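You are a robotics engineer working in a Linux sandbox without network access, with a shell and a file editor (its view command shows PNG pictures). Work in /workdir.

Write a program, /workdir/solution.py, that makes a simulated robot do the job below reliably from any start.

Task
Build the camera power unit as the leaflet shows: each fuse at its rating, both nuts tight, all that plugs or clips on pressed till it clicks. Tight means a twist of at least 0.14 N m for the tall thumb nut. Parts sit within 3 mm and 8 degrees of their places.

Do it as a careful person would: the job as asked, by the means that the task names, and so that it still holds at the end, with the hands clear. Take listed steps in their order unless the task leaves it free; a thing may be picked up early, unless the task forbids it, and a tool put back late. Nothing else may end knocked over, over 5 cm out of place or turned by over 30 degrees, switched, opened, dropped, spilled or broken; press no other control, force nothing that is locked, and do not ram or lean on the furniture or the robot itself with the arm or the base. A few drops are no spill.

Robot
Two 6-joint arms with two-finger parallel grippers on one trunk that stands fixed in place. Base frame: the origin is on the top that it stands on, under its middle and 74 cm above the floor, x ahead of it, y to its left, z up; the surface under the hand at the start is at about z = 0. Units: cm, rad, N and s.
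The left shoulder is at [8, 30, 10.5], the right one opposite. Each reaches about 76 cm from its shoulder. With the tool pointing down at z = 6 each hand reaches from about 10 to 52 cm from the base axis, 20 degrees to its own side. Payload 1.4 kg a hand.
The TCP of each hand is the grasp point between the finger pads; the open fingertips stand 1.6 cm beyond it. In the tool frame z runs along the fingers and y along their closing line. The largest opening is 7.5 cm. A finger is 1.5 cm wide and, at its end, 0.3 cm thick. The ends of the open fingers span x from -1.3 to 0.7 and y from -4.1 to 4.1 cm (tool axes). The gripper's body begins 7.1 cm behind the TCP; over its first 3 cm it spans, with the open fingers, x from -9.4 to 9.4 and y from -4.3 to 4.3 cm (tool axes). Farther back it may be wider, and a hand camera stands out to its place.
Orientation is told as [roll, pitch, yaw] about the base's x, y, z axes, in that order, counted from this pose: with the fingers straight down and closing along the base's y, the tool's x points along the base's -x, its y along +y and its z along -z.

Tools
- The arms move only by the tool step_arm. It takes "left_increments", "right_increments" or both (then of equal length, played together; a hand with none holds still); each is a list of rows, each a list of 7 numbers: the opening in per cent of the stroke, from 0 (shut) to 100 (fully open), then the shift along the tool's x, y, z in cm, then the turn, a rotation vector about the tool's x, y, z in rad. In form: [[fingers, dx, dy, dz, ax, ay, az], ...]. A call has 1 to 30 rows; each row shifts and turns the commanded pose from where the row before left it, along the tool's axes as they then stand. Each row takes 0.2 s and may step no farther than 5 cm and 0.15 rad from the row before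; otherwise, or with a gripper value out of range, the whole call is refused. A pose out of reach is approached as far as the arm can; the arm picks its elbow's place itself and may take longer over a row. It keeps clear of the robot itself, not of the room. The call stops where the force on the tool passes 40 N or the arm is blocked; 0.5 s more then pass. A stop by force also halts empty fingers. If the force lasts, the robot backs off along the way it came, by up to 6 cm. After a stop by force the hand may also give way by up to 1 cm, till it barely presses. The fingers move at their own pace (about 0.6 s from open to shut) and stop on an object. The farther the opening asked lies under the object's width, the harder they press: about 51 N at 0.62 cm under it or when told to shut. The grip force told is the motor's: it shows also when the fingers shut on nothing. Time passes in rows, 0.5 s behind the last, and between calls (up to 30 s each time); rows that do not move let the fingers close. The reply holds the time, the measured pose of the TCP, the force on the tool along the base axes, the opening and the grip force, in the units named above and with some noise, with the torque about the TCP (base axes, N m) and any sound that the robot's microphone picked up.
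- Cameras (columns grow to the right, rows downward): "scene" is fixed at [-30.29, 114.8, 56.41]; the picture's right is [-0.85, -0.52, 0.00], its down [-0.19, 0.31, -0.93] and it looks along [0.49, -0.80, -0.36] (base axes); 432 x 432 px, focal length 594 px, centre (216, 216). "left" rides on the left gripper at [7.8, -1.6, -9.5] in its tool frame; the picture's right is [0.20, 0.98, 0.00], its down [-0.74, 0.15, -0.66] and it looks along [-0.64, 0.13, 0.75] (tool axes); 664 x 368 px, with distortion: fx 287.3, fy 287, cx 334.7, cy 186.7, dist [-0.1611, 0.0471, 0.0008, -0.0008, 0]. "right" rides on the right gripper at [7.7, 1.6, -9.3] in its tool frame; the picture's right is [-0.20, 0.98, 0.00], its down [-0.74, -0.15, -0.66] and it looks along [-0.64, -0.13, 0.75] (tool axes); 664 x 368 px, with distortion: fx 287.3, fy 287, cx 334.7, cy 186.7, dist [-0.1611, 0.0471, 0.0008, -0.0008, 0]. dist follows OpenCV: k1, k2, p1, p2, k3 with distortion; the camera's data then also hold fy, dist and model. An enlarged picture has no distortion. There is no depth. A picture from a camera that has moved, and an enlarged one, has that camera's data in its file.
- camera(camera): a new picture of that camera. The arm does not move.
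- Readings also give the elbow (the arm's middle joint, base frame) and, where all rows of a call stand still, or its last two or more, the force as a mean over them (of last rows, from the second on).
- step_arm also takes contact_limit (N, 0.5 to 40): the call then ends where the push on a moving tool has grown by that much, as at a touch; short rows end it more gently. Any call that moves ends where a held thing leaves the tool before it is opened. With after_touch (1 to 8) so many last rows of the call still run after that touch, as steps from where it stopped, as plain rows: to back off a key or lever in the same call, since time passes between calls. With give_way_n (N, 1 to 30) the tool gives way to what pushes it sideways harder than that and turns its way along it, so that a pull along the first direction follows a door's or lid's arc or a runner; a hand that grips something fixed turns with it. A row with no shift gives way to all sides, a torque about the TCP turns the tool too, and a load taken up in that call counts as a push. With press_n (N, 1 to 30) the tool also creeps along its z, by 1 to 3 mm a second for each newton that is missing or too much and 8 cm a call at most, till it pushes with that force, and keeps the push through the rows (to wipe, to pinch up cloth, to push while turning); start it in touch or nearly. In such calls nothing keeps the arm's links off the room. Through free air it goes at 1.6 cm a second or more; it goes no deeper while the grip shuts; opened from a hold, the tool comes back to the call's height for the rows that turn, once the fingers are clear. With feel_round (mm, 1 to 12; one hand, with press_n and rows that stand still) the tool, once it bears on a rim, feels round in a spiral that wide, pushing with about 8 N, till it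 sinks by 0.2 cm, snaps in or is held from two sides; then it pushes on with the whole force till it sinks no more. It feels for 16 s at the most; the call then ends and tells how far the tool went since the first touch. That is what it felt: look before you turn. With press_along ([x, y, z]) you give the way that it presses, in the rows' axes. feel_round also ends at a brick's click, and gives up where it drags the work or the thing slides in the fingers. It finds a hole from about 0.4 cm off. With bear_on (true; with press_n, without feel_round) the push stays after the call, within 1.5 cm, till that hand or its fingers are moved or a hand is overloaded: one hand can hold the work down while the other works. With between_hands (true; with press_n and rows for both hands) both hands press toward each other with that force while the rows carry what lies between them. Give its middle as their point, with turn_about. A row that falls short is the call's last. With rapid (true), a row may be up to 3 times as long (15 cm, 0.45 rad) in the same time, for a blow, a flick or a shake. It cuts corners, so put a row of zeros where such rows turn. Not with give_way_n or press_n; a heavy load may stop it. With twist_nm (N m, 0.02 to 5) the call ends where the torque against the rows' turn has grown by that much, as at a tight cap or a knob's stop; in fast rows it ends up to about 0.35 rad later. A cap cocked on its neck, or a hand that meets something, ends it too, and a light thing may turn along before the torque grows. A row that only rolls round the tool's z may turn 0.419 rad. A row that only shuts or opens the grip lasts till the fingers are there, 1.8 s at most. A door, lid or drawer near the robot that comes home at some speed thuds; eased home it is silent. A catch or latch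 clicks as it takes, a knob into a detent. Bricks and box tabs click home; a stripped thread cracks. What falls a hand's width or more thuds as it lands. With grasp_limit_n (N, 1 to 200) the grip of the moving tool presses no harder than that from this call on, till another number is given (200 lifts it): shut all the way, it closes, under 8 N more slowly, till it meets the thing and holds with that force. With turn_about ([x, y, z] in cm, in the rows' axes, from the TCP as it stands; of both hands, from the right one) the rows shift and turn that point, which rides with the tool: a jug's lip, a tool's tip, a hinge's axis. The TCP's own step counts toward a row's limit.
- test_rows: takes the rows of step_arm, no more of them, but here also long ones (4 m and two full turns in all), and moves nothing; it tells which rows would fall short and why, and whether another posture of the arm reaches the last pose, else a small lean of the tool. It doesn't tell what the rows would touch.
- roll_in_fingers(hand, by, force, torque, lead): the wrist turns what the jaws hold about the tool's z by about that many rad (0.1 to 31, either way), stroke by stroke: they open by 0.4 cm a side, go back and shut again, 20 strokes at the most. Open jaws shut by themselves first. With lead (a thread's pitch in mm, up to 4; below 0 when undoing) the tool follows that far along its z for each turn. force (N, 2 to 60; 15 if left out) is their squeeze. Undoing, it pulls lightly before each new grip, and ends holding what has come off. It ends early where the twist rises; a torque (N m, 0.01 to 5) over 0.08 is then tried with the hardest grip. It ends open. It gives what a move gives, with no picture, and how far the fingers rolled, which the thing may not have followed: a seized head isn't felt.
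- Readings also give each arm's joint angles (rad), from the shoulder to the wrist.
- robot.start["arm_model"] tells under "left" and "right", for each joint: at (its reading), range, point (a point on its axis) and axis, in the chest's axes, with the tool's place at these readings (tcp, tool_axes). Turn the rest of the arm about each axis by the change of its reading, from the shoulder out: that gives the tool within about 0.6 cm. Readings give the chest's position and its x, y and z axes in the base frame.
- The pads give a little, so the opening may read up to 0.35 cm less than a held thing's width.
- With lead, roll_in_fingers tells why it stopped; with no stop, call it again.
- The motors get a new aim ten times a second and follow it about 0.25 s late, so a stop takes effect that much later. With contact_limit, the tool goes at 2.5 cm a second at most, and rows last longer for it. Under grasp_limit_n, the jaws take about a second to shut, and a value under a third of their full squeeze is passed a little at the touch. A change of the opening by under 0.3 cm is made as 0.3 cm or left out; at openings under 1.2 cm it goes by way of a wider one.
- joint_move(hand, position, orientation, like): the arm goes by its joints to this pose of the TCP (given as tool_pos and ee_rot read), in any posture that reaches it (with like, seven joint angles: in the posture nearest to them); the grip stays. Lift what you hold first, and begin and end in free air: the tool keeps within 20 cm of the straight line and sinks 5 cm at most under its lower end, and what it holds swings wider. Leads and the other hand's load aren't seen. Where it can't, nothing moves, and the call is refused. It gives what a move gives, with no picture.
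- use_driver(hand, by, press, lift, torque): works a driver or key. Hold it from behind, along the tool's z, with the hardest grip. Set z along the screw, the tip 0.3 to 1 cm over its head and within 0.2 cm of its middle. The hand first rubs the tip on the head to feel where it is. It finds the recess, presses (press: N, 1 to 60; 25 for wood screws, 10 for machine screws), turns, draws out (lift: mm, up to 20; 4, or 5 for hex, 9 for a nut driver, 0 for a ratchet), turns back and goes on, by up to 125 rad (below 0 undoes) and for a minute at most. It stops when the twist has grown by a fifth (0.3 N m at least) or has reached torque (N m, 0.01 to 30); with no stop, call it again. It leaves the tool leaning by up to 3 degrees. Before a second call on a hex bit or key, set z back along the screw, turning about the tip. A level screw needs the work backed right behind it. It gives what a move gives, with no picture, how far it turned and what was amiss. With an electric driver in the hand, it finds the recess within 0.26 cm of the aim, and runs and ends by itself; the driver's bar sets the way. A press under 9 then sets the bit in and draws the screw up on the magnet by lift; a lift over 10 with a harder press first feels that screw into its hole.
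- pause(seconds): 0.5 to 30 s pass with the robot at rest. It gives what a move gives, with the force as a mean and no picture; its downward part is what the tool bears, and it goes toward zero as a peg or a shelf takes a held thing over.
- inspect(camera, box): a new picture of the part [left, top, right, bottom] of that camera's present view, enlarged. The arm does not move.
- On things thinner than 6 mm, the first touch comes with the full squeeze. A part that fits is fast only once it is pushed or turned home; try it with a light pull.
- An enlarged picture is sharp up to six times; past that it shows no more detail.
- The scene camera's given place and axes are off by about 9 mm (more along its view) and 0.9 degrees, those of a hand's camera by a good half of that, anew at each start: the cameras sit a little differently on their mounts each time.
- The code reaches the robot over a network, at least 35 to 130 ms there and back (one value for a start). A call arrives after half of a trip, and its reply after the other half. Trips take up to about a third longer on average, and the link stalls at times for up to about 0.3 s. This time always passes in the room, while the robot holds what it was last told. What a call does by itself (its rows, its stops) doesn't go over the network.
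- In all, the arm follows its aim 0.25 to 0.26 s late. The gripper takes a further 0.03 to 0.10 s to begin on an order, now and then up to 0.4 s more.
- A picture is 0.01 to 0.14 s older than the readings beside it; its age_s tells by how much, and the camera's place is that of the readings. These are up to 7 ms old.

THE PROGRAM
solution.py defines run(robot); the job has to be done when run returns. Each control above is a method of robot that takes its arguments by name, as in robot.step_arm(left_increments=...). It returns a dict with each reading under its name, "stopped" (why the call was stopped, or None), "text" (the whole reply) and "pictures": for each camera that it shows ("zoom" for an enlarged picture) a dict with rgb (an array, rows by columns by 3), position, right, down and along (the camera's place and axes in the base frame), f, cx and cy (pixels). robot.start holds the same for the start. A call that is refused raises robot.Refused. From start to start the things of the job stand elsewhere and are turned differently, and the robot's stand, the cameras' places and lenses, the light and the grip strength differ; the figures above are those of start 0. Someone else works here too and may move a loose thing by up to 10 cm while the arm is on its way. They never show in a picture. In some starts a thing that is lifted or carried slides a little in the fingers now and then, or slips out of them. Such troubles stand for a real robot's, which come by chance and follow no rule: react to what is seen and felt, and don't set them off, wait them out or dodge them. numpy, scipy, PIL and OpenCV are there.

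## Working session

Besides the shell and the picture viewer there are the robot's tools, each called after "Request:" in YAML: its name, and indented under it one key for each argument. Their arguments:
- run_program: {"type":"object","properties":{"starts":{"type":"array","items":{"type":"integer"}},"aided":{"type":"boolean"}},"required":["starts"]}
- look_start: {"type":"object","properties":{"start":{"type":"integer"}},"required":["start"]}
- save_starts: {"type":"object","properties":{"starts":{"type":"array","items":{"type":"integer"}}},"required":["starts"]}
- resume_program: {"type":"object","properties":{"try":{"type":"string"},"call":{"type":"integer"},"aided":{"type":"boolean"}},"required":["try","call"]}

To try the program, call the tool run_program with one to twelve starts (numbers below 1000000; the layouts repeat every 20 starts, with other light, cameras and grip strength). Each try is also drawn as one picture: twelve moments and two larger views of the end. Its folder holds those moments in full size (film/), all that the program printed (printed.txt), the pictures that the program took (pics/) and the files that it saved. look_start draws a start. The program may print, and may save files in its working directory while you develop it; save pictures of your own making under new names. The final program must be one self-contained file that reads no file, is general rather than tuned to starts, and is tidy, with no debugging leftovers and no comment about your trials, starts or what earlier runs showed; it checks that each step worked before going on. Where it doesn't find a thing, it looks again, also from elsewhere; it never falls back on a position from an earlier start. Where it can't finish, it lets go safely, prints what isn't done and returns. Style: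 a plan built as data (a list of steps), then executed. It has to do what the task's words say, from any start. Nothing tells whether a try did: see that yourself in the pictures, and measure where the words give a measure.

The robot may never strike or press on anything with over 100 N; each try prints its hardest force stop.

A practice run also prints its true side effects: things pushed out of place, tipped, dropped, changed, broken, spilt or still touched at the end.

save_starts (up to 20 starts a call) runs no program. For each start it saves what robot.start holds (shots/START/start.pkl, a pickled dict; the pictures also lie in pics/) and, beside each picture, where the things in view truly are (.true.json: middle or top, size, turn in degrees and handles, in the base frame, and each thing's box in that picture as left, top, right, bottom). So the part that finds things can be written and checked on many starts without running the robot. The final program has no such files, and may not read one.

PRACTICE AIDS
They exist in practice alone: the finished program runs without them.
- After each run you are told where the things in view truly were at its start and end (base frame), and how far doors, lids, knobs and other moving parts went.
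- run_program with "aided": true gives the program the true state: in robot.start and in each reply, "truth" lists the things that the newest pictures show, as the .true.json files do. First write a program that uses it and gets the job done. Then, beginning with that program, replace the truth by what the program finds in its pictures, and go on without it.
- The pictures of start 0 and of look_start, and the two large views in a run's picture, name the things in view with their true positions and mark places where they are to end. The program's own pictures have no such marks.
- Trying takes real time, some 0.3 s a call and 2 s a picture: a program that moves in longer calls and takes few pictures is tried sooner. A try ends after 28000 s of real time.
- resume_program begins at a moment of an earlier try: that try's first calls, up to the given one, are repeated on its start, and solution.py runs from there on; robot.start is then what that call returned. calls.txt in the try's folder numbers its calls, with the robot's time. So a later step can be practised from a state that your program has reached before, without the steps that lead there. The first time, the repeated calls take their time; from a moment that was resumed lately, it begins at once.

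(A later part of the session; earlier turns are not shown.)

```bash
cd /workdir; cat src/j_hands.py
```

```text
# ======================================================================== handling the parts

TRIES, THREAD_LENGTH, PITCH, TIGHT = 30, 0.55, 0.088, 0.25
DOWNWARD = np.array([yaw @ rot(Y * lean) @ TOOL_DOWN for yaw in YAWS for lean in (-0.3, 0, 0.3)])
PUSHES = ((9, 0), (16, 0), (22, 0), (26, 0), (30, 0), (30, 0.05), (34, 0), (34, 0.04))  # N, and rad of rocking


class Worker(Lookout):
    def carry_out(self, plan):
        """Work at the first step that is not done, till all are."""
        while to_do := [step for step in plan if not step.part.seated]:
            part, place = to_do[0]
            if part.tries == TRIES:
                raise Trouble(f"the {part.name} could not be brought to its place")
            part.tries += 1
            try:
                self.advance(part, place)
            except Trouble as trouble:
                print(f"{part.name}: {trouble}")
                self.recover()
                part.sure, part.misses = part.seated, part.misses + 1
            self.clear_up_doubts()

    def advance(self, part, place):
        """Bring a part nearer to its seat, or fasten it there."""
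        self.locate(part)
        seat = self.scene.chassis @ shift(place)
        if self.stands_in(part, seat):
            return self.fasten(part, seat)
        holds = plan_holds(self.arms, part, seat) if part.misses % 4 < 3 else []
        if not holds:
            part.misses += 1
            return self.shove(part)
        used = holds[:1 + (holds[0].sunk is None)]
        try:
            self.take(used[0])
            if len(used) > 1:
                self.hand_over(*used)
            self.put(used[-1], used == holds)
        except Trouble:
            part.shunned += 0.3 * sum(hold.similar for hold in used)
            raise

    def stands_in(self, part, seat):
        """Whether a part is in its seat, if not yet all the way down, and it is worth fastening it there."""
        height = part.at[2, 3] - seat[2, 3]
        most = min(part.kind.entry + 0.05, 1.0) if part.kind.fastening and not part.presses else 0.25
        return height < most and part.presses < 3 and self.scene.same(part.kind, part.at, shift(height * Z) @ seat, 0.4, 0.15)

    def fasten(self, part, seat):
        if part.kind.fastening == "click":
            self.press_home(part, seat)
        elif part.kind.fastening == "thread":
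            self.screw_down(part, seat)
        self.scene.seat(part, seat)

    def recover(self):
        """Lift the hands clear and empty them."""
        for arm in self.arms:
            with contextlib.suppress(Trouble):
                if not self.still_held(arm) and arm.opening == 0 and arm.gap > 0.2:
                    arm.open_to(arm.gap + 0.8)
                self.lift_clear(arm)
        for arm, attempt in itertools.product(self.arms, range(6)):
            if self.still_held(arm):
                with contextlib.suppress(Trouble):
                    self.lift_clear(arm)
                    self.set_down(arm, 0.3 + attempt) if attempt < 5 else self.lower_load(arm)

    def withdraw(self):
        """Leave the work, with empty hands."""
        for arm in self.arms:
            with contextlib.suppress(Trouble):
                self.recover()
                self.make_room(arm)

    @staticmethod
    def lift_clear(arm, gap=None):
        """Lift a hand till it is clear of everything, also with the fingers at another gap."""
        for _ in range(3):
            if not all(arm.free(arm.posture(arm.tool)[None], 0.0, 5, 0.3, some)[0] for some in (None, gap)):
                arm.rise(1.5)

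    def shove(self, part):
        """Move a part that lies too cramped to be gripped."""
        arm, tool, way = plan_shove(self.arms, part)
        self.hover(arm, shift(Z * np.ptp(apply(part.at, part.body.corners)[:, 2])) @ tool, 0)
        view, found = self.sight(arm, part, part.at, 0.15, 0.03)
        part.sure = False
        if found.support < 0.16:
            raise Trouble("it does not lie where it was seen")
        tool = shift((apply(self.scene.settled(part, found.at, view.eye), part.body.middle) - part.middle) * (1, 1, 0)) @ tool
        arm.glide(tool)
        part.at = shift(way * (1 - 0.3 / norm(way))) @ part.at
        arm.follow([arm.aim_for(shift(share * way) @ tool) for share in (0.25, 0.5, 0.75, 1)], 0.3, contact_limit=15)
        note("shoved", step_between(shift(way) @ tool, arm.tool), arm.reply[arm.side + "_ft_force"])
        arm.slide(shift(-0.2 * unit(way) + 0.2 * Z) @ arm.tool, shift(HOVER * Z) @ arm.tool)

    # ---- seeing

    def sight(self, arm, part, at, along, about, axes=np.eye(3)):
        """Fit a part that is expected at a pose in a new enlarged view."""
        view = arm.look(apply(at, part.body.middle), part.body.radius + 2 * np.max(along) + 0.2)
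        view.own = [own for own in view.own if own[0] is not part.body]
        around, spread = self.scene.ground + self.scene.solids(part), spread_of(at, along, about, part.body.middle, axes)
        found = max((fit([view], part.body, at, spread * share, around) for share in (1, 1, 0.25)), key=lambda f: f.support)
        note("sight", part.name, round(found.support, 2), found.count, apply(found.at, part.body.middle) - apply(at, part.body.middle),
             rotvec(found.at[:3, :3] @ at[:3, :3].T))
        keep(view, part, found.at, "sight")
        return view, found

    @staticmethod
    def still_held(arm):
        """Whether the load is still between the fingers; if not, it counts as lost."""
        hold = arm.load
        if hold and arm.gap < 0.45 * hold.width:
            hold.part.last_seen, arm.load = arm.tool[:3, 3] * (1, 1, 0), None
        return arm.load is not None

    def check_hold(self, arm, along, about):
        """See how the load sits in the fingers; gives the view."""
        hold, part = arm.load, arm.load.part
        if not self.still_held(arm):
            raise Trouble("it slipped out of the fingers")
        view = arm.look(apply(arm.tool @ hold.at, part.body.middle), part.body.radius + 0.8)
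        at, around = arm.tool @ hold.at, self.scene.ground + self.scene.solids()

        def fitted(along, about, turned=0.0):
            pads = apply(inv(hold.at), 0.8 * Z)
            guess = at @ shift(pads) @ spin(turned * hold.at[1, :3]) @ shift(-pads)
            spread = spread_of(guess, (along, 0.05, min(along, 0.02 + along ** 2)), (0.02, about, 0.02), pads,
                               arm.tool[:3, :3] @ turn_onto(Z, -TO_CAMERA))
            return fit([view], part.body, guess, spread, around)

        found = max((fitted(along * share, about * share) for share in (1, 1, 0.5)), key=lambda f: f.support)
        if found.support < max(0.8 * hold.support, 0.25):
            wide = max((fitted(0.3, 0.2, turned) for turned in (0, 0, 0, 0.35, -0.35, 0.7, -0.7)), key=lambda f: f.support)
            found = wide if wide.support > 1.15 * found.support else found
        seen = inv(arm.tool) @ found.at
        note("in hand", part.name, round(found.support, 2), found.count, apply(seen, part.body.middle) - apply(hold.at, part.body.middle),
             rotvec(seen[:3, :3] @ hold.at[:3, :3].T), "gap", arm.gap)
        keep(view, part, found.at, "hand")
        if found.support > 0.2:
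            hold.at, hold.support = seen, found.support
        if part.kind is GUARD and self.scene.contest(part, arm.tool @ hold.at, view) < -2.5:
            hold.at = hold.at @ GUARD.twin
            raise Trouble("it is held the wrong way up")
        return view

    # ---- taking

    def hover(self, arm, tool, gap):
        """Bring an empty hand over a pose, and see where it truly is."""
        self.make_room(arm)
        self.lift_clear(arm, gap)
        arm.open_to(gap)
        arm.travel_to(shift(HOVER * way_out(tool)) @ tool)
        self.check_scene(arm)

    def check_scene(self, arm):
        arm.anchor(arm.look())
        if self.scene.upset:
            raise Trouble("something has been moved")

    def take(self, hold):
        arm, part, grip = hold.arm, hold.part, inv(hold.at)
        room = np.cumprod([self.scene.relief(part).clear(apply(hold.start @ grip, hand_points(open_gap(hold.width, room))), HAND_LEVELS + room - 1)
                           for room in (1, 2)]).sum()
        self.hover(arm, hold.start @ grip, open_gap(hold.width, room))
        view, found = self.sight(arm, part, hold.start, 0.15, (0.03, 0.03, 0.06))
        part.sure = False
        if found.support < 0.16:
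            raise Trouble("it does not lie where it was seen")
        part.at = self.scene.settled(part, found.at, view.eye, False)
        tool = part.at @ grip
        arm.glide(tool, way_out(tool), stop=-0.1)
        note("at part", step_between(tool, arm.tool), arm.reply[arm.side + "_ft_force"])
        self.grip(hold, part.at)
        upright, part.at = part.at[2, 2] > 0.95, None
        if upright:
            arm.slide(shift((part.kind.entry + 0.5) * Z) @ arm.tool, pace=0.7)
        arm.rise(HOVER - 1.0 * upright)
        self.check_hold(arm, 0.15, 0.1)

    @staticmethod
    def grip(hold, at, slack=0.4):
        """Shut the fingers on a part that is at this pose."""
        arm, planned = hold.arm, inv(hold.at)[:3, 3]
        hold.at = inv(arm.tool) @ at
        arm.open_to(0, grasp_limit_n=hold.part.kind.squeeze)
        note("gripped", arm.gap, hold.width, arm.reply[arm.side + "_gripper_force"])
        if abs(arm.gap - hold.width + 0.08) > slack or arm.gap < 0.45 * hold.width:
            arm.open_to(max(open_gap(hold.width, True), arm.gap + 0.6))
            arm.slide(arm.tool @ shift(-HOVER * Z))
            raise Trouble("the grip missed it")
        hold.at, arm.load = shift(-apply(hold.at, planned)[1] * Y) @ hold.at, hold

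    def hand_over(self, give, take):
        giver, taker, part = give.arm, take.arm, give.part
        giver.travel_to(give.goal @ inv(give.at))
        giver.anchor(giver.look())
        self.check_hold(giver, 0.06, 0.04)
        taker.open_to(open_gap(take.width, True))
        taker.travel_to(giver.tool @ give.at @ inv(take.at) @ shift(-4 * Z), room=0.5)
        taker.anchor(taker.look())
        view, found = self.sight(taker, part, giver.tool @ give.at, (0.2, 0.2, 0.01), 0.03,
                                 turn_onto(Z, unit(taker.camera[:3, 3] - apply(giver.tool @ give.at, part.body.middle))))
        if found.support < 0.15:
            raise Trouble("the other hand did not see it")
        tool = found.at @ inv(take.at)
        giver.drift = found.at @ inv(giver.tool @ give.at) @ giver.drift
        for back in (2.5, 1.8, 1.5):
            taker.slide(tool @ shift(-back * Z))
        self.guide(giver, taker)
        taker.glide(tool, -tool[:3, 2], 1.2, -0.05)
        note("at part", step_between(tool, taker.tool), "over")
        self.grip(take, found.at, 0.16)
        giver.load = None
        giver.open_to(open_gap(give.width, False))
        giver.slide(giver.tool @ shift(-5 * Z))
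        self.check_hold(taker, 0.15, 0.05)
        self.make_room(taker)

    def guide(self, giver, taker):
        """The taker sees poorly how far off the load is, so the giver looks where the taker's fingers are."""
        view, fingers = giver.look(apply(taker.tool, 0.5 * Z), 2.8), Body(finger_pieces(taker.gap, FINGER[:3]))
        view.own = [giver.hand_solid(False), *giver.carried()]
        spread = spread_of(taker.tool, (0.1, 0.1, 0.3), 0.008, FINGERTIP, taker.tool[:3, :3] @ turn_onto(Z, -TO_CAMERA))
        found = max((fit([view], fingers, taker.tool, spread * share, self.scene.ground + self.scene.solids()) for share in (1, 1, 0.25)),
                    key=lambda f: f.support)
        note("guide", round(found.support, 2), found.count, turn_onto(Z, -TO_CAMERA).T @ step_between(taker.tool, found.at)[:3],
             "cos", round(unit(view.eye - taker.tool[:3, 3]) @ taker.tool[:3, :3] @ TO_CAMERA, 2))
        keep(view, fingers, found.at, "guide")
        if found.support > 0.3 and found.count > 40:
            taker.drift = found.at @ inv(taker.tool) @ taker.drift

    # ---- putting

    def put(self, hold, for_good=False):
        """Bring the load to the goal of its hold and let it go there."""
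        arm, part, kind, clicks = hold.arm, hold.part, hold.part.kind, self.scene.clicks
        self.make_room(arm)
        arm.travel_to(shift(max(HOVER, hold.sunk * kind.entry + 1) * Z) @ hold.goal @ inv(hold.at))
        if hold.sunk:
            self.check_scene(arm)
            self.insert(arm, kind.fastening if for_good else None)
        else:
            arm.anchor(arm.look())
            self.check_hold(arm, 0.06, 0.04)
            with contextlib.suppress(Trouble):
                arm.glide(hold.goal @ inv(hold.at), Z, 0.8, -0.1)
        self.let_go(arm)
        if for_good and kind.fastening == "click" and self.scene.clicks > clicks:
            return self.scene.seat(part, hold.goal)
        view, found = self.sight(arm, part, part.at, 0.15, 0.05)
        if found.support > 0.2:
            part.at = found.at if for_good else self.scene.settled(part, found.at, view.eye)
            part.sure = bool(kind.fastening) if for_good else np.allclose(hold.falls, EYE) and (hold.sunk or kind.lean(part.at) < 0.05)
        note("left at", step_between(hold.goal, found.at), "sure", part.sure)

    def set_down(self, arm, chance):
        """Put the load down on a free spot, so that it lies steadily if that can be."""
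        hold, part = arm.load, arm.load.part
        free, anyhow = spots(self.arms, part, arm.tool[:3, 3]), []
        for spot, turn in itertools.product(free, DOWNWARD):
            at = pose(turn) @ hold.at
            lowest = min(apply(at, part.body.corners)[:, 2].min(), (FINGER_POINTS @ turn[2]).min() - 0.3)
            anyhow.append(shift(spot - apply(at, part.body.middle) * (1, 1, 0) - lowest * Z) @ at)
        places = np.array(anyhow + [at for spot in free for at in lying_poses(part, spot, YAWS)])
        tools = places @ inv(hold.at)
        costs = strain(arm, tools, np.full(len(places), hold.width), self.scene.relief(), False, HOVER)
        costs += 2.5 * (np.arange(len(costs)) < len(anyhow)) + 8 * np.maximum(tools[:, 2, 2] + 0.7, 0) + RANDOM.uniform(0, chance, len(costs))
        if np.isinf(costs).all():
            raise Trouble("there is no room to put it down")
        hold.goal, hold.falls, hold.sunk = places[costs.argmin()], EYE, False
        self.put(hold)
        part.sure = False

    def lower_load(self, arm):
        """Let the load go right here, as low as the hand can get."""
        tools = np.array([shift(-depth * Z) @ arm.tool for depth in np.arange(0, 40, 0.3)])
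        arm.slide(tools[max(arm.free(arm.linkage.joints(tools), 0.0, 2, 0.0).argmin() - 1, 0)])
        self.let_go(arm)

    @staticmethod
    def let_go(arm):
        hold = arm.load
        hold.part.at, hold.part.presses, arm.load = hold.falls @ arm.tool @ hold.at, 0, None
        arm.open_to(open_gap(hold.width, False))
        depth = apply(hold.part.at, hold.part.body.corners)[:, 2].max() - apply(arm.tool, FINGERTIP)[2]
        arm.rise(np.clip(depth + 1, HOVER, 4.5))

    def take_bearing(self, arm):
        """See the load and the bench round its goal in one picture."""
        view = self.check_hold(arm, 0.04, 0.02)
        spread = spread_of(EYE, 0.06, 0.004, arm.load.goal[:3, 3])
        found = fit([view], self.scene.bench, EYE, spread, [(TABLE, EYE), *self.scene.solids(), *arm.carried()])
        if found.support > 0.2:
            arm.drift = inv(found.at) @ arm.drift
        return found

    def line_up(self, arm, aside):
        """Bring the load just over its socket, by what the camera shows of both."""
        hold = arm.load
        for over in (0.8, 0.25, 0.25, 0.25):
            goal = shift(aside + (hold.part.kind.entry + over) * Z) @ hold.goal
            arm.approach(goal @ inv(hold.at))
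            read = step_between(goal, arm.tool @ hold.at)
            found = self.take_bearing(arm)
            note("line up", round(found.support, 2), read[:3], step_between(goal, arm.tool @ hold.at))
            tool = shift(0.15 * Z) @ hold.goal @ inv(hold.at)
            if not (self.scene.relief().clear(apply(tool, hand_points(hold.width)), HAND_LEVELS - 1) and arm.reaches(arm.linkage.joints(tool), -0.04)):
                raise Trouble("it has slid in the fingers")
            if over < 0.5 and norm((arm.tool @ hold.at - goal)[:2, 3]) < 0.07:
                return

    @staticmethod
    def height(arm):
        """How far the load is over its goal."""
        hold = arm.load
        return (arm.tool @ hold.at)[2, 3] - hold.goal[2, 3]

    def bear(self, arm, level, force=0.0, stir=0.0):
        """Aim the load at a level over its goal, with more force or after circling about; gives the height that it comes to."""
        hold = arm.load
        goal = shift(max(level, -0.25) * Z) @ hold.goal
        circle = [shift(stir * math.cos(a), stir * math.sin(a), 0) @ goal @ spin(Z * 0.05 * stir * math.sin(2 * a))
                  for a in np.arange(10 * (stir > 0)) * math.pi / 3]
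        arm.follow([arm.aim_for(at @ inv(hold.at), force) for at in circle + [goal]], 1.5 if force or stir else 0.3)
        note("  bear", round(level, 2), round(force), stir, "->", step_between(hold.goal, arm.tool @ hold.at), arm.reply[arm.side + "_ft_force"])
        if not self.still_held(arm):
            raise Trouble("it slipped out of the fingers")
        return self.height(arm)

    def sink(self, arm, rest):
        """Let the load down under a light push, if it will go to the height where it should rest."""
        height, stirs = self.height(arm), [0.3, 0.55]
        while True:
            before, height = height, self.bear(arm, max(height - 0.85, rest - 0.4))
            while height > max(before - 0.4, rest + 0.25) and stirs:
                height = self.bear(arm, min(height, before) - 0.5, stir=stirs.pop(0))
            if height > before - 0.4 or height < rest + 0.2:
                return

    def has_entered(self, arm, rest):
        """Whether the load is plainly in its socket; None where the free way in is too short to tell, but it may be."""
        hold, kind = arm.load, arm.load.part.kind
        self.take_bearing(arm)
        at, way = arm.tool @ hold.at, kind.entry - rest
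        sight, off = unit(arm.camera[:3, 3] - at[:3, 3]), at[:3, 3] - hold.goal[:3, 3] - rest * Z
        note("  stands at", step_between(hold.goal, at), "sight", sight, "rest", rest)
        if norm(off[:2]) > 0.45 or not self.scene.same(kind, at, hold.goal, 9, 0.15):
            return False
        if off[2] < (0.55 * min(way, 1) if way > 0.3 else -0.25):
            return True
        return None if way < 0.3 and norm(off - np.clip(off @ sight, -0.35, 0.35) * sight) < 0.22 else False

    def learn_from_rim(self, arm):
        """A picture tells poorly how far off the load is; the height at which it bears on the socket's rim tells it."""
        hold, at = arm.load, arm.tool @ arm.load.at
        sight, over = unit(arm.camera[:3, 3] - at[:3, 3]), self.height(arm) - hold.part.kind.entry
        if -0.35 < over < 0.7:
            hold.at = inv(arm.tool) @ shift(np.clip(-0.7 * over / max(sight[2], 0.3), -0.3, 0.3) * sight) @ at

    def push(self, arm, tool, foot):
        """Press straight down along the upright through a tool pose, ever harder and rocking about a foot, until there is a click."""
        clicks, unloaded, most, point = self.scene.clicks, arm.drift, arm.strength(tool), apply(tool, arm.point)
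        for force, rock in dict.fromkeys((min(force, most), rock) for force, rock in PUSHES):
            before = arm.tool
            level = shift(Z * (apply(before, arm.point) - point)[2])
            tilts = [spin(rock * (X * math.cos(a) + Y * math.sin(a))) for a in np.arange(12 * (rock > 0)) * math.pi / 5]
            aims = [arm.aim_for(level @ shift(foot) @ tilt @ shift(-foot) @ tool, force) for tilt in tilts + [EYE]]
            if not arm.follow(aims + aims[-1:], 1.5):
                arm.drift = unloaded
                return
            if self.scene.clicks == clicks:
                arm.anchor_under_load(before)
            off = apply(arm.tool, arm.point) - point
            note("  pushed", round(force), rock, off, rotvec(arm.tool[:3, :3] @ tool[:3, :3].T), arm.reply[arm.side + "_ft_force"])
            if self.scene.clicks > clicks or norm(off[:2]) > 0.45 or off[2] < -0.5:
                break
        arm.drift = unloaded
        arm.follow([arm.aim_for(shift(Z * (self.scene.clicks == clicks) * max(off[2], 0)) @ tool, 1.0)] * 2, 1.5)

    def insert(self, arm, fastening):
        """Put the load into its socket, and push it in as hard as the arm can with this hold."""
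        hold, kind, clicks, pushes = arm.load, arm.load.part.kind, self.scene.clicks, 0
        rest = {"click": kind.rest, "thread": THREAD_LENGTH, None: 0.0}[fastening]
        for attempt in range(7):
            self.line_up(arm, RANDOM.normal(0, 0.02 * attempt, 3) * (1, 1, 0))
            self.sink(arm, rest)
            entered = self.has_entered(arm, rest)
            if fastening == "click" and entered is not False and self.scene.clicks == clicks:
                self.push(arm, hold.goal @ inv(hold.at), hold.goal[:3, 3])
                pushes += 1
                if self.scene.clicks == clicks:
                    entered = self.has_entered(arm, rest)
                    entered = entered or entered is None and pushes > 2 and arm.strength(arm.tool) < 26
            if self.scene.clicks > clicks:
                return
            if not entered:
                self.learn_from_rim(arm)
                arm.follow([arm.aim_for(shift((kind.entry + 0.8) * Z) @ hold.goal @ inv(hold.at))], 0.5)
            if entered or fastening == "click" and self.height(arm) < kind.entry - 0.1:
                self.bear(arm, self.height(arm), 1.0)
                return
            self.check_hold(arm, 0.08, 0.06)
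        raise Trouble("it does not go in")

    def screw_down(self, part, seat):
        """Turn a nut that stands on its stud, stroke by stroke, till it is tight."""
        arm, tools = plan_stroke(self.arms, part, seat)
        height, gap = np.clip(part.at[2, 3] - seat[2, 3], 0, THREAD_LENGTH), NUT_WIDTH + 1.6
        note("stroke", arm.side, len(tools), "lean", round(math.acos(-tools[0, 2, 2]), 2), "height", height)
        self.hover(arm, shift(height * Z) @ tools[0], gap)
        arm.slide(shift((height + 0.9) * Z) @ tools[0])
        part.sure = False
        for stroke in range(int(100 / STROKE_STEP / len(tools))):
            if stroke % 4 == 0:
                height += 0.5 * (self.nut_height(arm, part, seat, height) - height)
            way = shift(height * Z) @ tools
            for _ in range(2):
                if arm.slide(way[0], pace=0.7) and norm(apply(arm.tool, FINGERTIP) - apply(way[0], FINGERTIP)) < 0.25:
                    break
            arm.open_to(0, grasp_limit_n=30)
            if abs(arm.gap - NUT_WIDTH) > 0.4:
                raise Trouble("the grip missed it")
            turned = arm.follow([arm.aim_for(tool, 1.0) for tool in way[1:-3]], twist_nm=0.15)
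            step, twists = np.einsum("kij,ij->k", way[:-3, :3, :3], arm.tool[:3, :3]).argmax(), [0, 0]
            note("  stroke", stroke, turned, step, step_between(way[step], arm.tool)[:3], arm.twist, round(height, 2))
            if (not turned or arm.twist > 0.7 * TIGHT) and arm.gap > NUT_WIDTH - 0.4:
                arm.open_to(0, grasp_limit_n=200)
                for k, step in enumerate((step + 2, step + 3)):
                    arm.follow([arm.aim_for(way[step])] * 3, 0.3)
                    twists[k] = arm.twist
                note("  twist", twists)
            arm.open_to(gap)
            if np.mean(twists) > TIGHT:
                height = self.nut_height(arm, part, seat, height)
                arm.rise(HOVER)
                if height > 0.3:
                    raise Trouble("it binds before it is down")
                return
            arm.slide(*way[step::-1], pace=4)
            height = max(height - PITCH * step * STROKE_STEP / (2 * math.pi), 0)
        raise Trouble("it does not get tight")

    def nut_height(self, arm, part, seat, expected):
        arm.anchor(arm.look())
        found = self.sight(arm, part, shift(expected * Z) @ seat, 0.15, 0.03)[1]
        if found.support < 0.16 or norm((found.at - seat)[:2, 3]) > 0.5:
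            raise Trouble("it is not on its stud")
        part.at = shift(np.clip(found.at[2, 3] - seat[2, 3], 0, THREAD_LENGTH) * Z) @ seat
        return part.at[2, 3] - seat[2, 3]

    def press_home(self, part, seat):
        """Press on a part from above, with shut fingers, until it clicks."""
        top = seat[:3, 3] + Z * (part.body.high[2] + (part.at - seat)[2, 3])
        tools = poses(DOWNWARD, top - DOWNWARD @ FINGERTIP)
        costs = {arm: strain(arm, shift(0.6 * Z) @ tools, np.zeros(len(tools)), self.scene.relief(), False, HOVER) for arm in self.arms}
        costs = {arm: cost + 30 / arm.strength(tools) + RANDOM.uniform(0, 0.3 * part.presses, len(cost)) for arm, cost in costs.items()}
        arm = min(costs, key=lambda arm: costs[arm].min())
        if np.isinf(costs[arm].min()):
            raise Trouble("there is no room to press on it")
        tool, clicks = tools[costs[arm].argmin()], self.scene.clicks
        self.hover(arm, tool, 0)
        arm.glide(tool, Z, 1.2, 0.3)
        arm.follow([arm.aim_for(shift(-0.35 * Z) @ tool)], 0.3)
        part.presses, part.sure = part.presses + 1, False
        self.push(arm, shift(Z * (seat - part.at)[2, 3]) @ tool, seat[:3, 3])
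        arm.rise(HOVER)
        note("pressed home", self.scene.clicks > clicks)
        if self.scene.clicks <= clicks and not (part.clicked and part.presses > 1):
            raise Trouble("it does not click")
```

```bash
cd /workdir; cat src/k_job.py; echo ------; cat dev/t_run.py; echo ------; cat dev/t_full.py; echo -----; cat dev/t1.py; cat dev/build.py
```

```text
# ======================================================================== the job

Step = collections.namedtuple("Step", "part place")


def make_plan(parts, ratings):
    """The steps of the leaflet in their order: which part goes to which place in the chassis."""
    steps = [("supply module", (4.6, 5.7, FLOOR_TOP)),
             *(("thumb nut", (x, y, FLOOR_TOP + 0.2)) for x, y in STUDS),
             ("relay", (-5.5, -3.8, 2.9)),
             ("buzzer", (-1.4, -3.8, 2.9)),
             ("tamper contact", (5.0, -4.0, 2.4)),
             *((f"{amps} A fuse", (FUSE_X, y, 3.3)) for amps, y in zip(ratings, ROW_Y)),
             ("fuse guard", (FUSE_X, 5.1, PCB_TOP)),
             *(("terminal block", (TERMINAL_X, y, 3.0)) for y in ROW_Y),
             ("battery", (0.0, -9.4, FLOOR_TOP)),
             ("battery clip", (0.0, -9.4, 6.68))]
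    stock = {name: iter([part for part in parts if part.name == name]) for name, _ in steps}
    return [Step(next(stock[name]), place) for name, place in steps]


def run(robot):
    worker = Worker(robot)
    try:
        worker.get_bearings()
        worker.take_stock()
        worker.carry_out(make_plan(worker.scene.parts, worker.read_ratings()))
    except Trouble as trouble:
        print(f"Stopped: {trouble}. Not done:", ", ".join(part.name for part in worker.scene.parts if not part.seated))
    worker.withdraw()
------
import pickle,time,traceback
np.set_printoptions(precision=2,suppress=True,linewidth=200)
SAY=print;LOG=open('log.txt','w')
def print(*a,**k): note('PRINT',*a)
T0=time.time();ROBOT=[]
def note(*things):
    t=max(a.reply['time_s'] for a in ROBOT[0].arms) if ROBOT else 0
    line=' '.join(map(str,(f'[{t:4.0f} {time.time()-T0:4.0f}]',*things))).replace('np.float64','')
    LOG.write(re.sub(r'  +',' ',line)+'\n');LOG.flush()
    if things[0] in('DONE','FAILED'): SAY(line)
def pack(v,tag):
    d={k:x for k,x in v.__dict__.items() if k not in('arm','own','found','rgb','valid','oddities')}
    d.update(side=v.arm.side,tag=tag,rgb=np.clip(v.rgb*0.8,0,255).astype('u1'),valid=np.packbits(v.valid),gap=getattr(v,'gap',v.arm.gap),hand=v.own[0][1] if v.own else None,others=[at for _,at in v.own[1:]])
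    return d
def keep(view,part,at,tag):
    d=pack(view,tag);d.update(name=part.name,part_at=at,time=max(a.reply['time_s'] for a in ROBOT[0].arms));KEPT.append(d)
def dump(w,extra={}):
    pickle.dump(dict(V=KEPT,**extra,parts=[(p.name,p.at) for p in w.scene.parts],
        link={a.side:a.linkage.__dict__ for a in w.arms}),open('views.pkl','wb'))
------
exec_=None
NAMES={'supply module':MODULE,'standby block battery':BATTERY,'purple blade fuse':FUSES[3],'red blade fuse':FUSES[10],'grey blade fuse':FUSES[2],'orange blade fuse':FUSES[5],
 'terminal block':TERMINAL,'fuse guard':GUARD,'plug-in relay':RELAY,'round buzzer':BUZZER,'tamper contact':TAMPER,'tall thumb nut':NUT,'battery clip':CLIP}
class Spy:
    def __init__(s,robot):
        s.r=robot;s.start=robot.start;s.Refused=robot.Refused;s.things=[];s.now=[];s.n=0;s.add(robot.start)
    def add(s,reply):
        if reply.get('truth'): s.now=reply['truth']
        for t in reply.get('truth') or []:
            c=np.array(t.get('centre',t.get('top',[0,0,0])))
            s.things=[u for u in s.things if u['name']!=t['name'] or (t['name'] in('terminal block','tall thumb nut') and norm(np.array(u['centre'])-c)>0.5)]+[t]
    def __getattr__(s,name):
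        def call(**k):
            r=getattr(s.r,name)(**k);s.n+=1;s.add(r);return r
        return call
def to_bench(w):
    off=np.mean([nudged(a.linkage.foot,a.linkage.errors[:6])@inv(a.foot) for a in w.arms],0)[:3,3]
    return np.array([min((-26.5,-31.5,-36.5),key=lambda x:abs(x-off[0])),min((2,-3,-8),key=lambda x:abs(x-off[1])),0])
_keep=keep
def keep(view,part,at,tag):
    w=ROBOT[0];T=[t for t in w.robot.now if NAMES.get(t['name']) is part.kind]
    if T:
        e=[apply(at,part.body.middle)-np.array(t['centre'])-to_bench(w) for t in T];k=np.argmin(np.linalg.norm(e,axis=1))
        if norm(e[k])>0.3: note('   OFF',tag,e[k],'tilt',T[k].get('tilt'))
    _keep(view,part,at,tag);KEPT[-1]['rgb']=cv2.imencode('.jpg',KEPT[-1]['rgb'],[1,88])[1]
_note=note
def note(*a):
    if a[0]=='survey': EXTRA.setdefault('survey',[pack(v,'survey') for v in a[2]]);a=a[:2]
    _note(*a)
EXTRA={}
def run(robot):
    spy=Spy(robot);w=Worker(spy);ROBOT.append(w);w.limit=time.time()+1500;summary=[]
    try:
        w.get_bearings();w.take_stock();EXTRA.update(stock=[p.at for p in w.scene.parts],truth=list(spy.things),off=to_bench(w))
        for p in w.scene.parts:
            e=[norm(p.middle-np.array(t['centre'])-to_bench(w)) for t in spy.things if NAMES.get(t['name']) is p.kind and p.at is not None]
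            if min(e,default=9)>0.8: note('STOCK wrong',p.name,None if p.at is None else p.middle);summary.append('stock:'+p.name)
        plan=make_plan(w.read_ratings())
        for i,step in enumerate(plan):
            if i in SKIP: continue
            part=w.scene.loose(step.part);note('=====',step.part,'call',spy.n);w.limit=time.time()+LIMIT;t=time.time()
            try: w.bring(part,shift(step.seat));note('OK',step.part,part.misses,round(time.time()-t));summary+=[f'{step.part}*{part.misses}']*(part.misses>0)
            except Exception as e:
                note('FAILED',step.part,e if isinstance(e,(Trouble,TimeoutError)) else traceback.format_exc()[-700:]);part.seated=True;w.recover()
                if any(a.load for a in w.arms) or time.time()-T0>TOTAL: break
        w.withdraw();note('DONE',*summary,'cpu',round(time.process_time()),'MB',__import__('resource').getrusage(0).ru_maxrss>>10)
    except Exception: note('FAILED',traceback.format_exc()[-700:])
    finally: dump(w,EXTRA)
_loc=Worker.locate
def locate(self,part,*a):
    if time.time()>self.limit: raise TimeoutError('limit')
    _loc(self,part,*a)
Worker.locate=locate
_screw=Worker.screw_down
Worker.screw_down=lambda s,part,seat: _screw(s,part,seat) if SCREW(s) else None
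-----
SKIP=();LIMIT=700;TOTAL=4500;SCREW=lambda w: False
import glob,sys
def source(skip=()):
    return '\n\n'.join(open(f).read() for f in sorted(glob.glob('/workdir/src/*.py')) if not any(s in f for s in skip))
if __name__=='__main__':
    extra=''.join('\n\n'+open(f).read() for f in sys.argv[1:])
    open('/workdir/solution.py','w').write(source()+extra)
```

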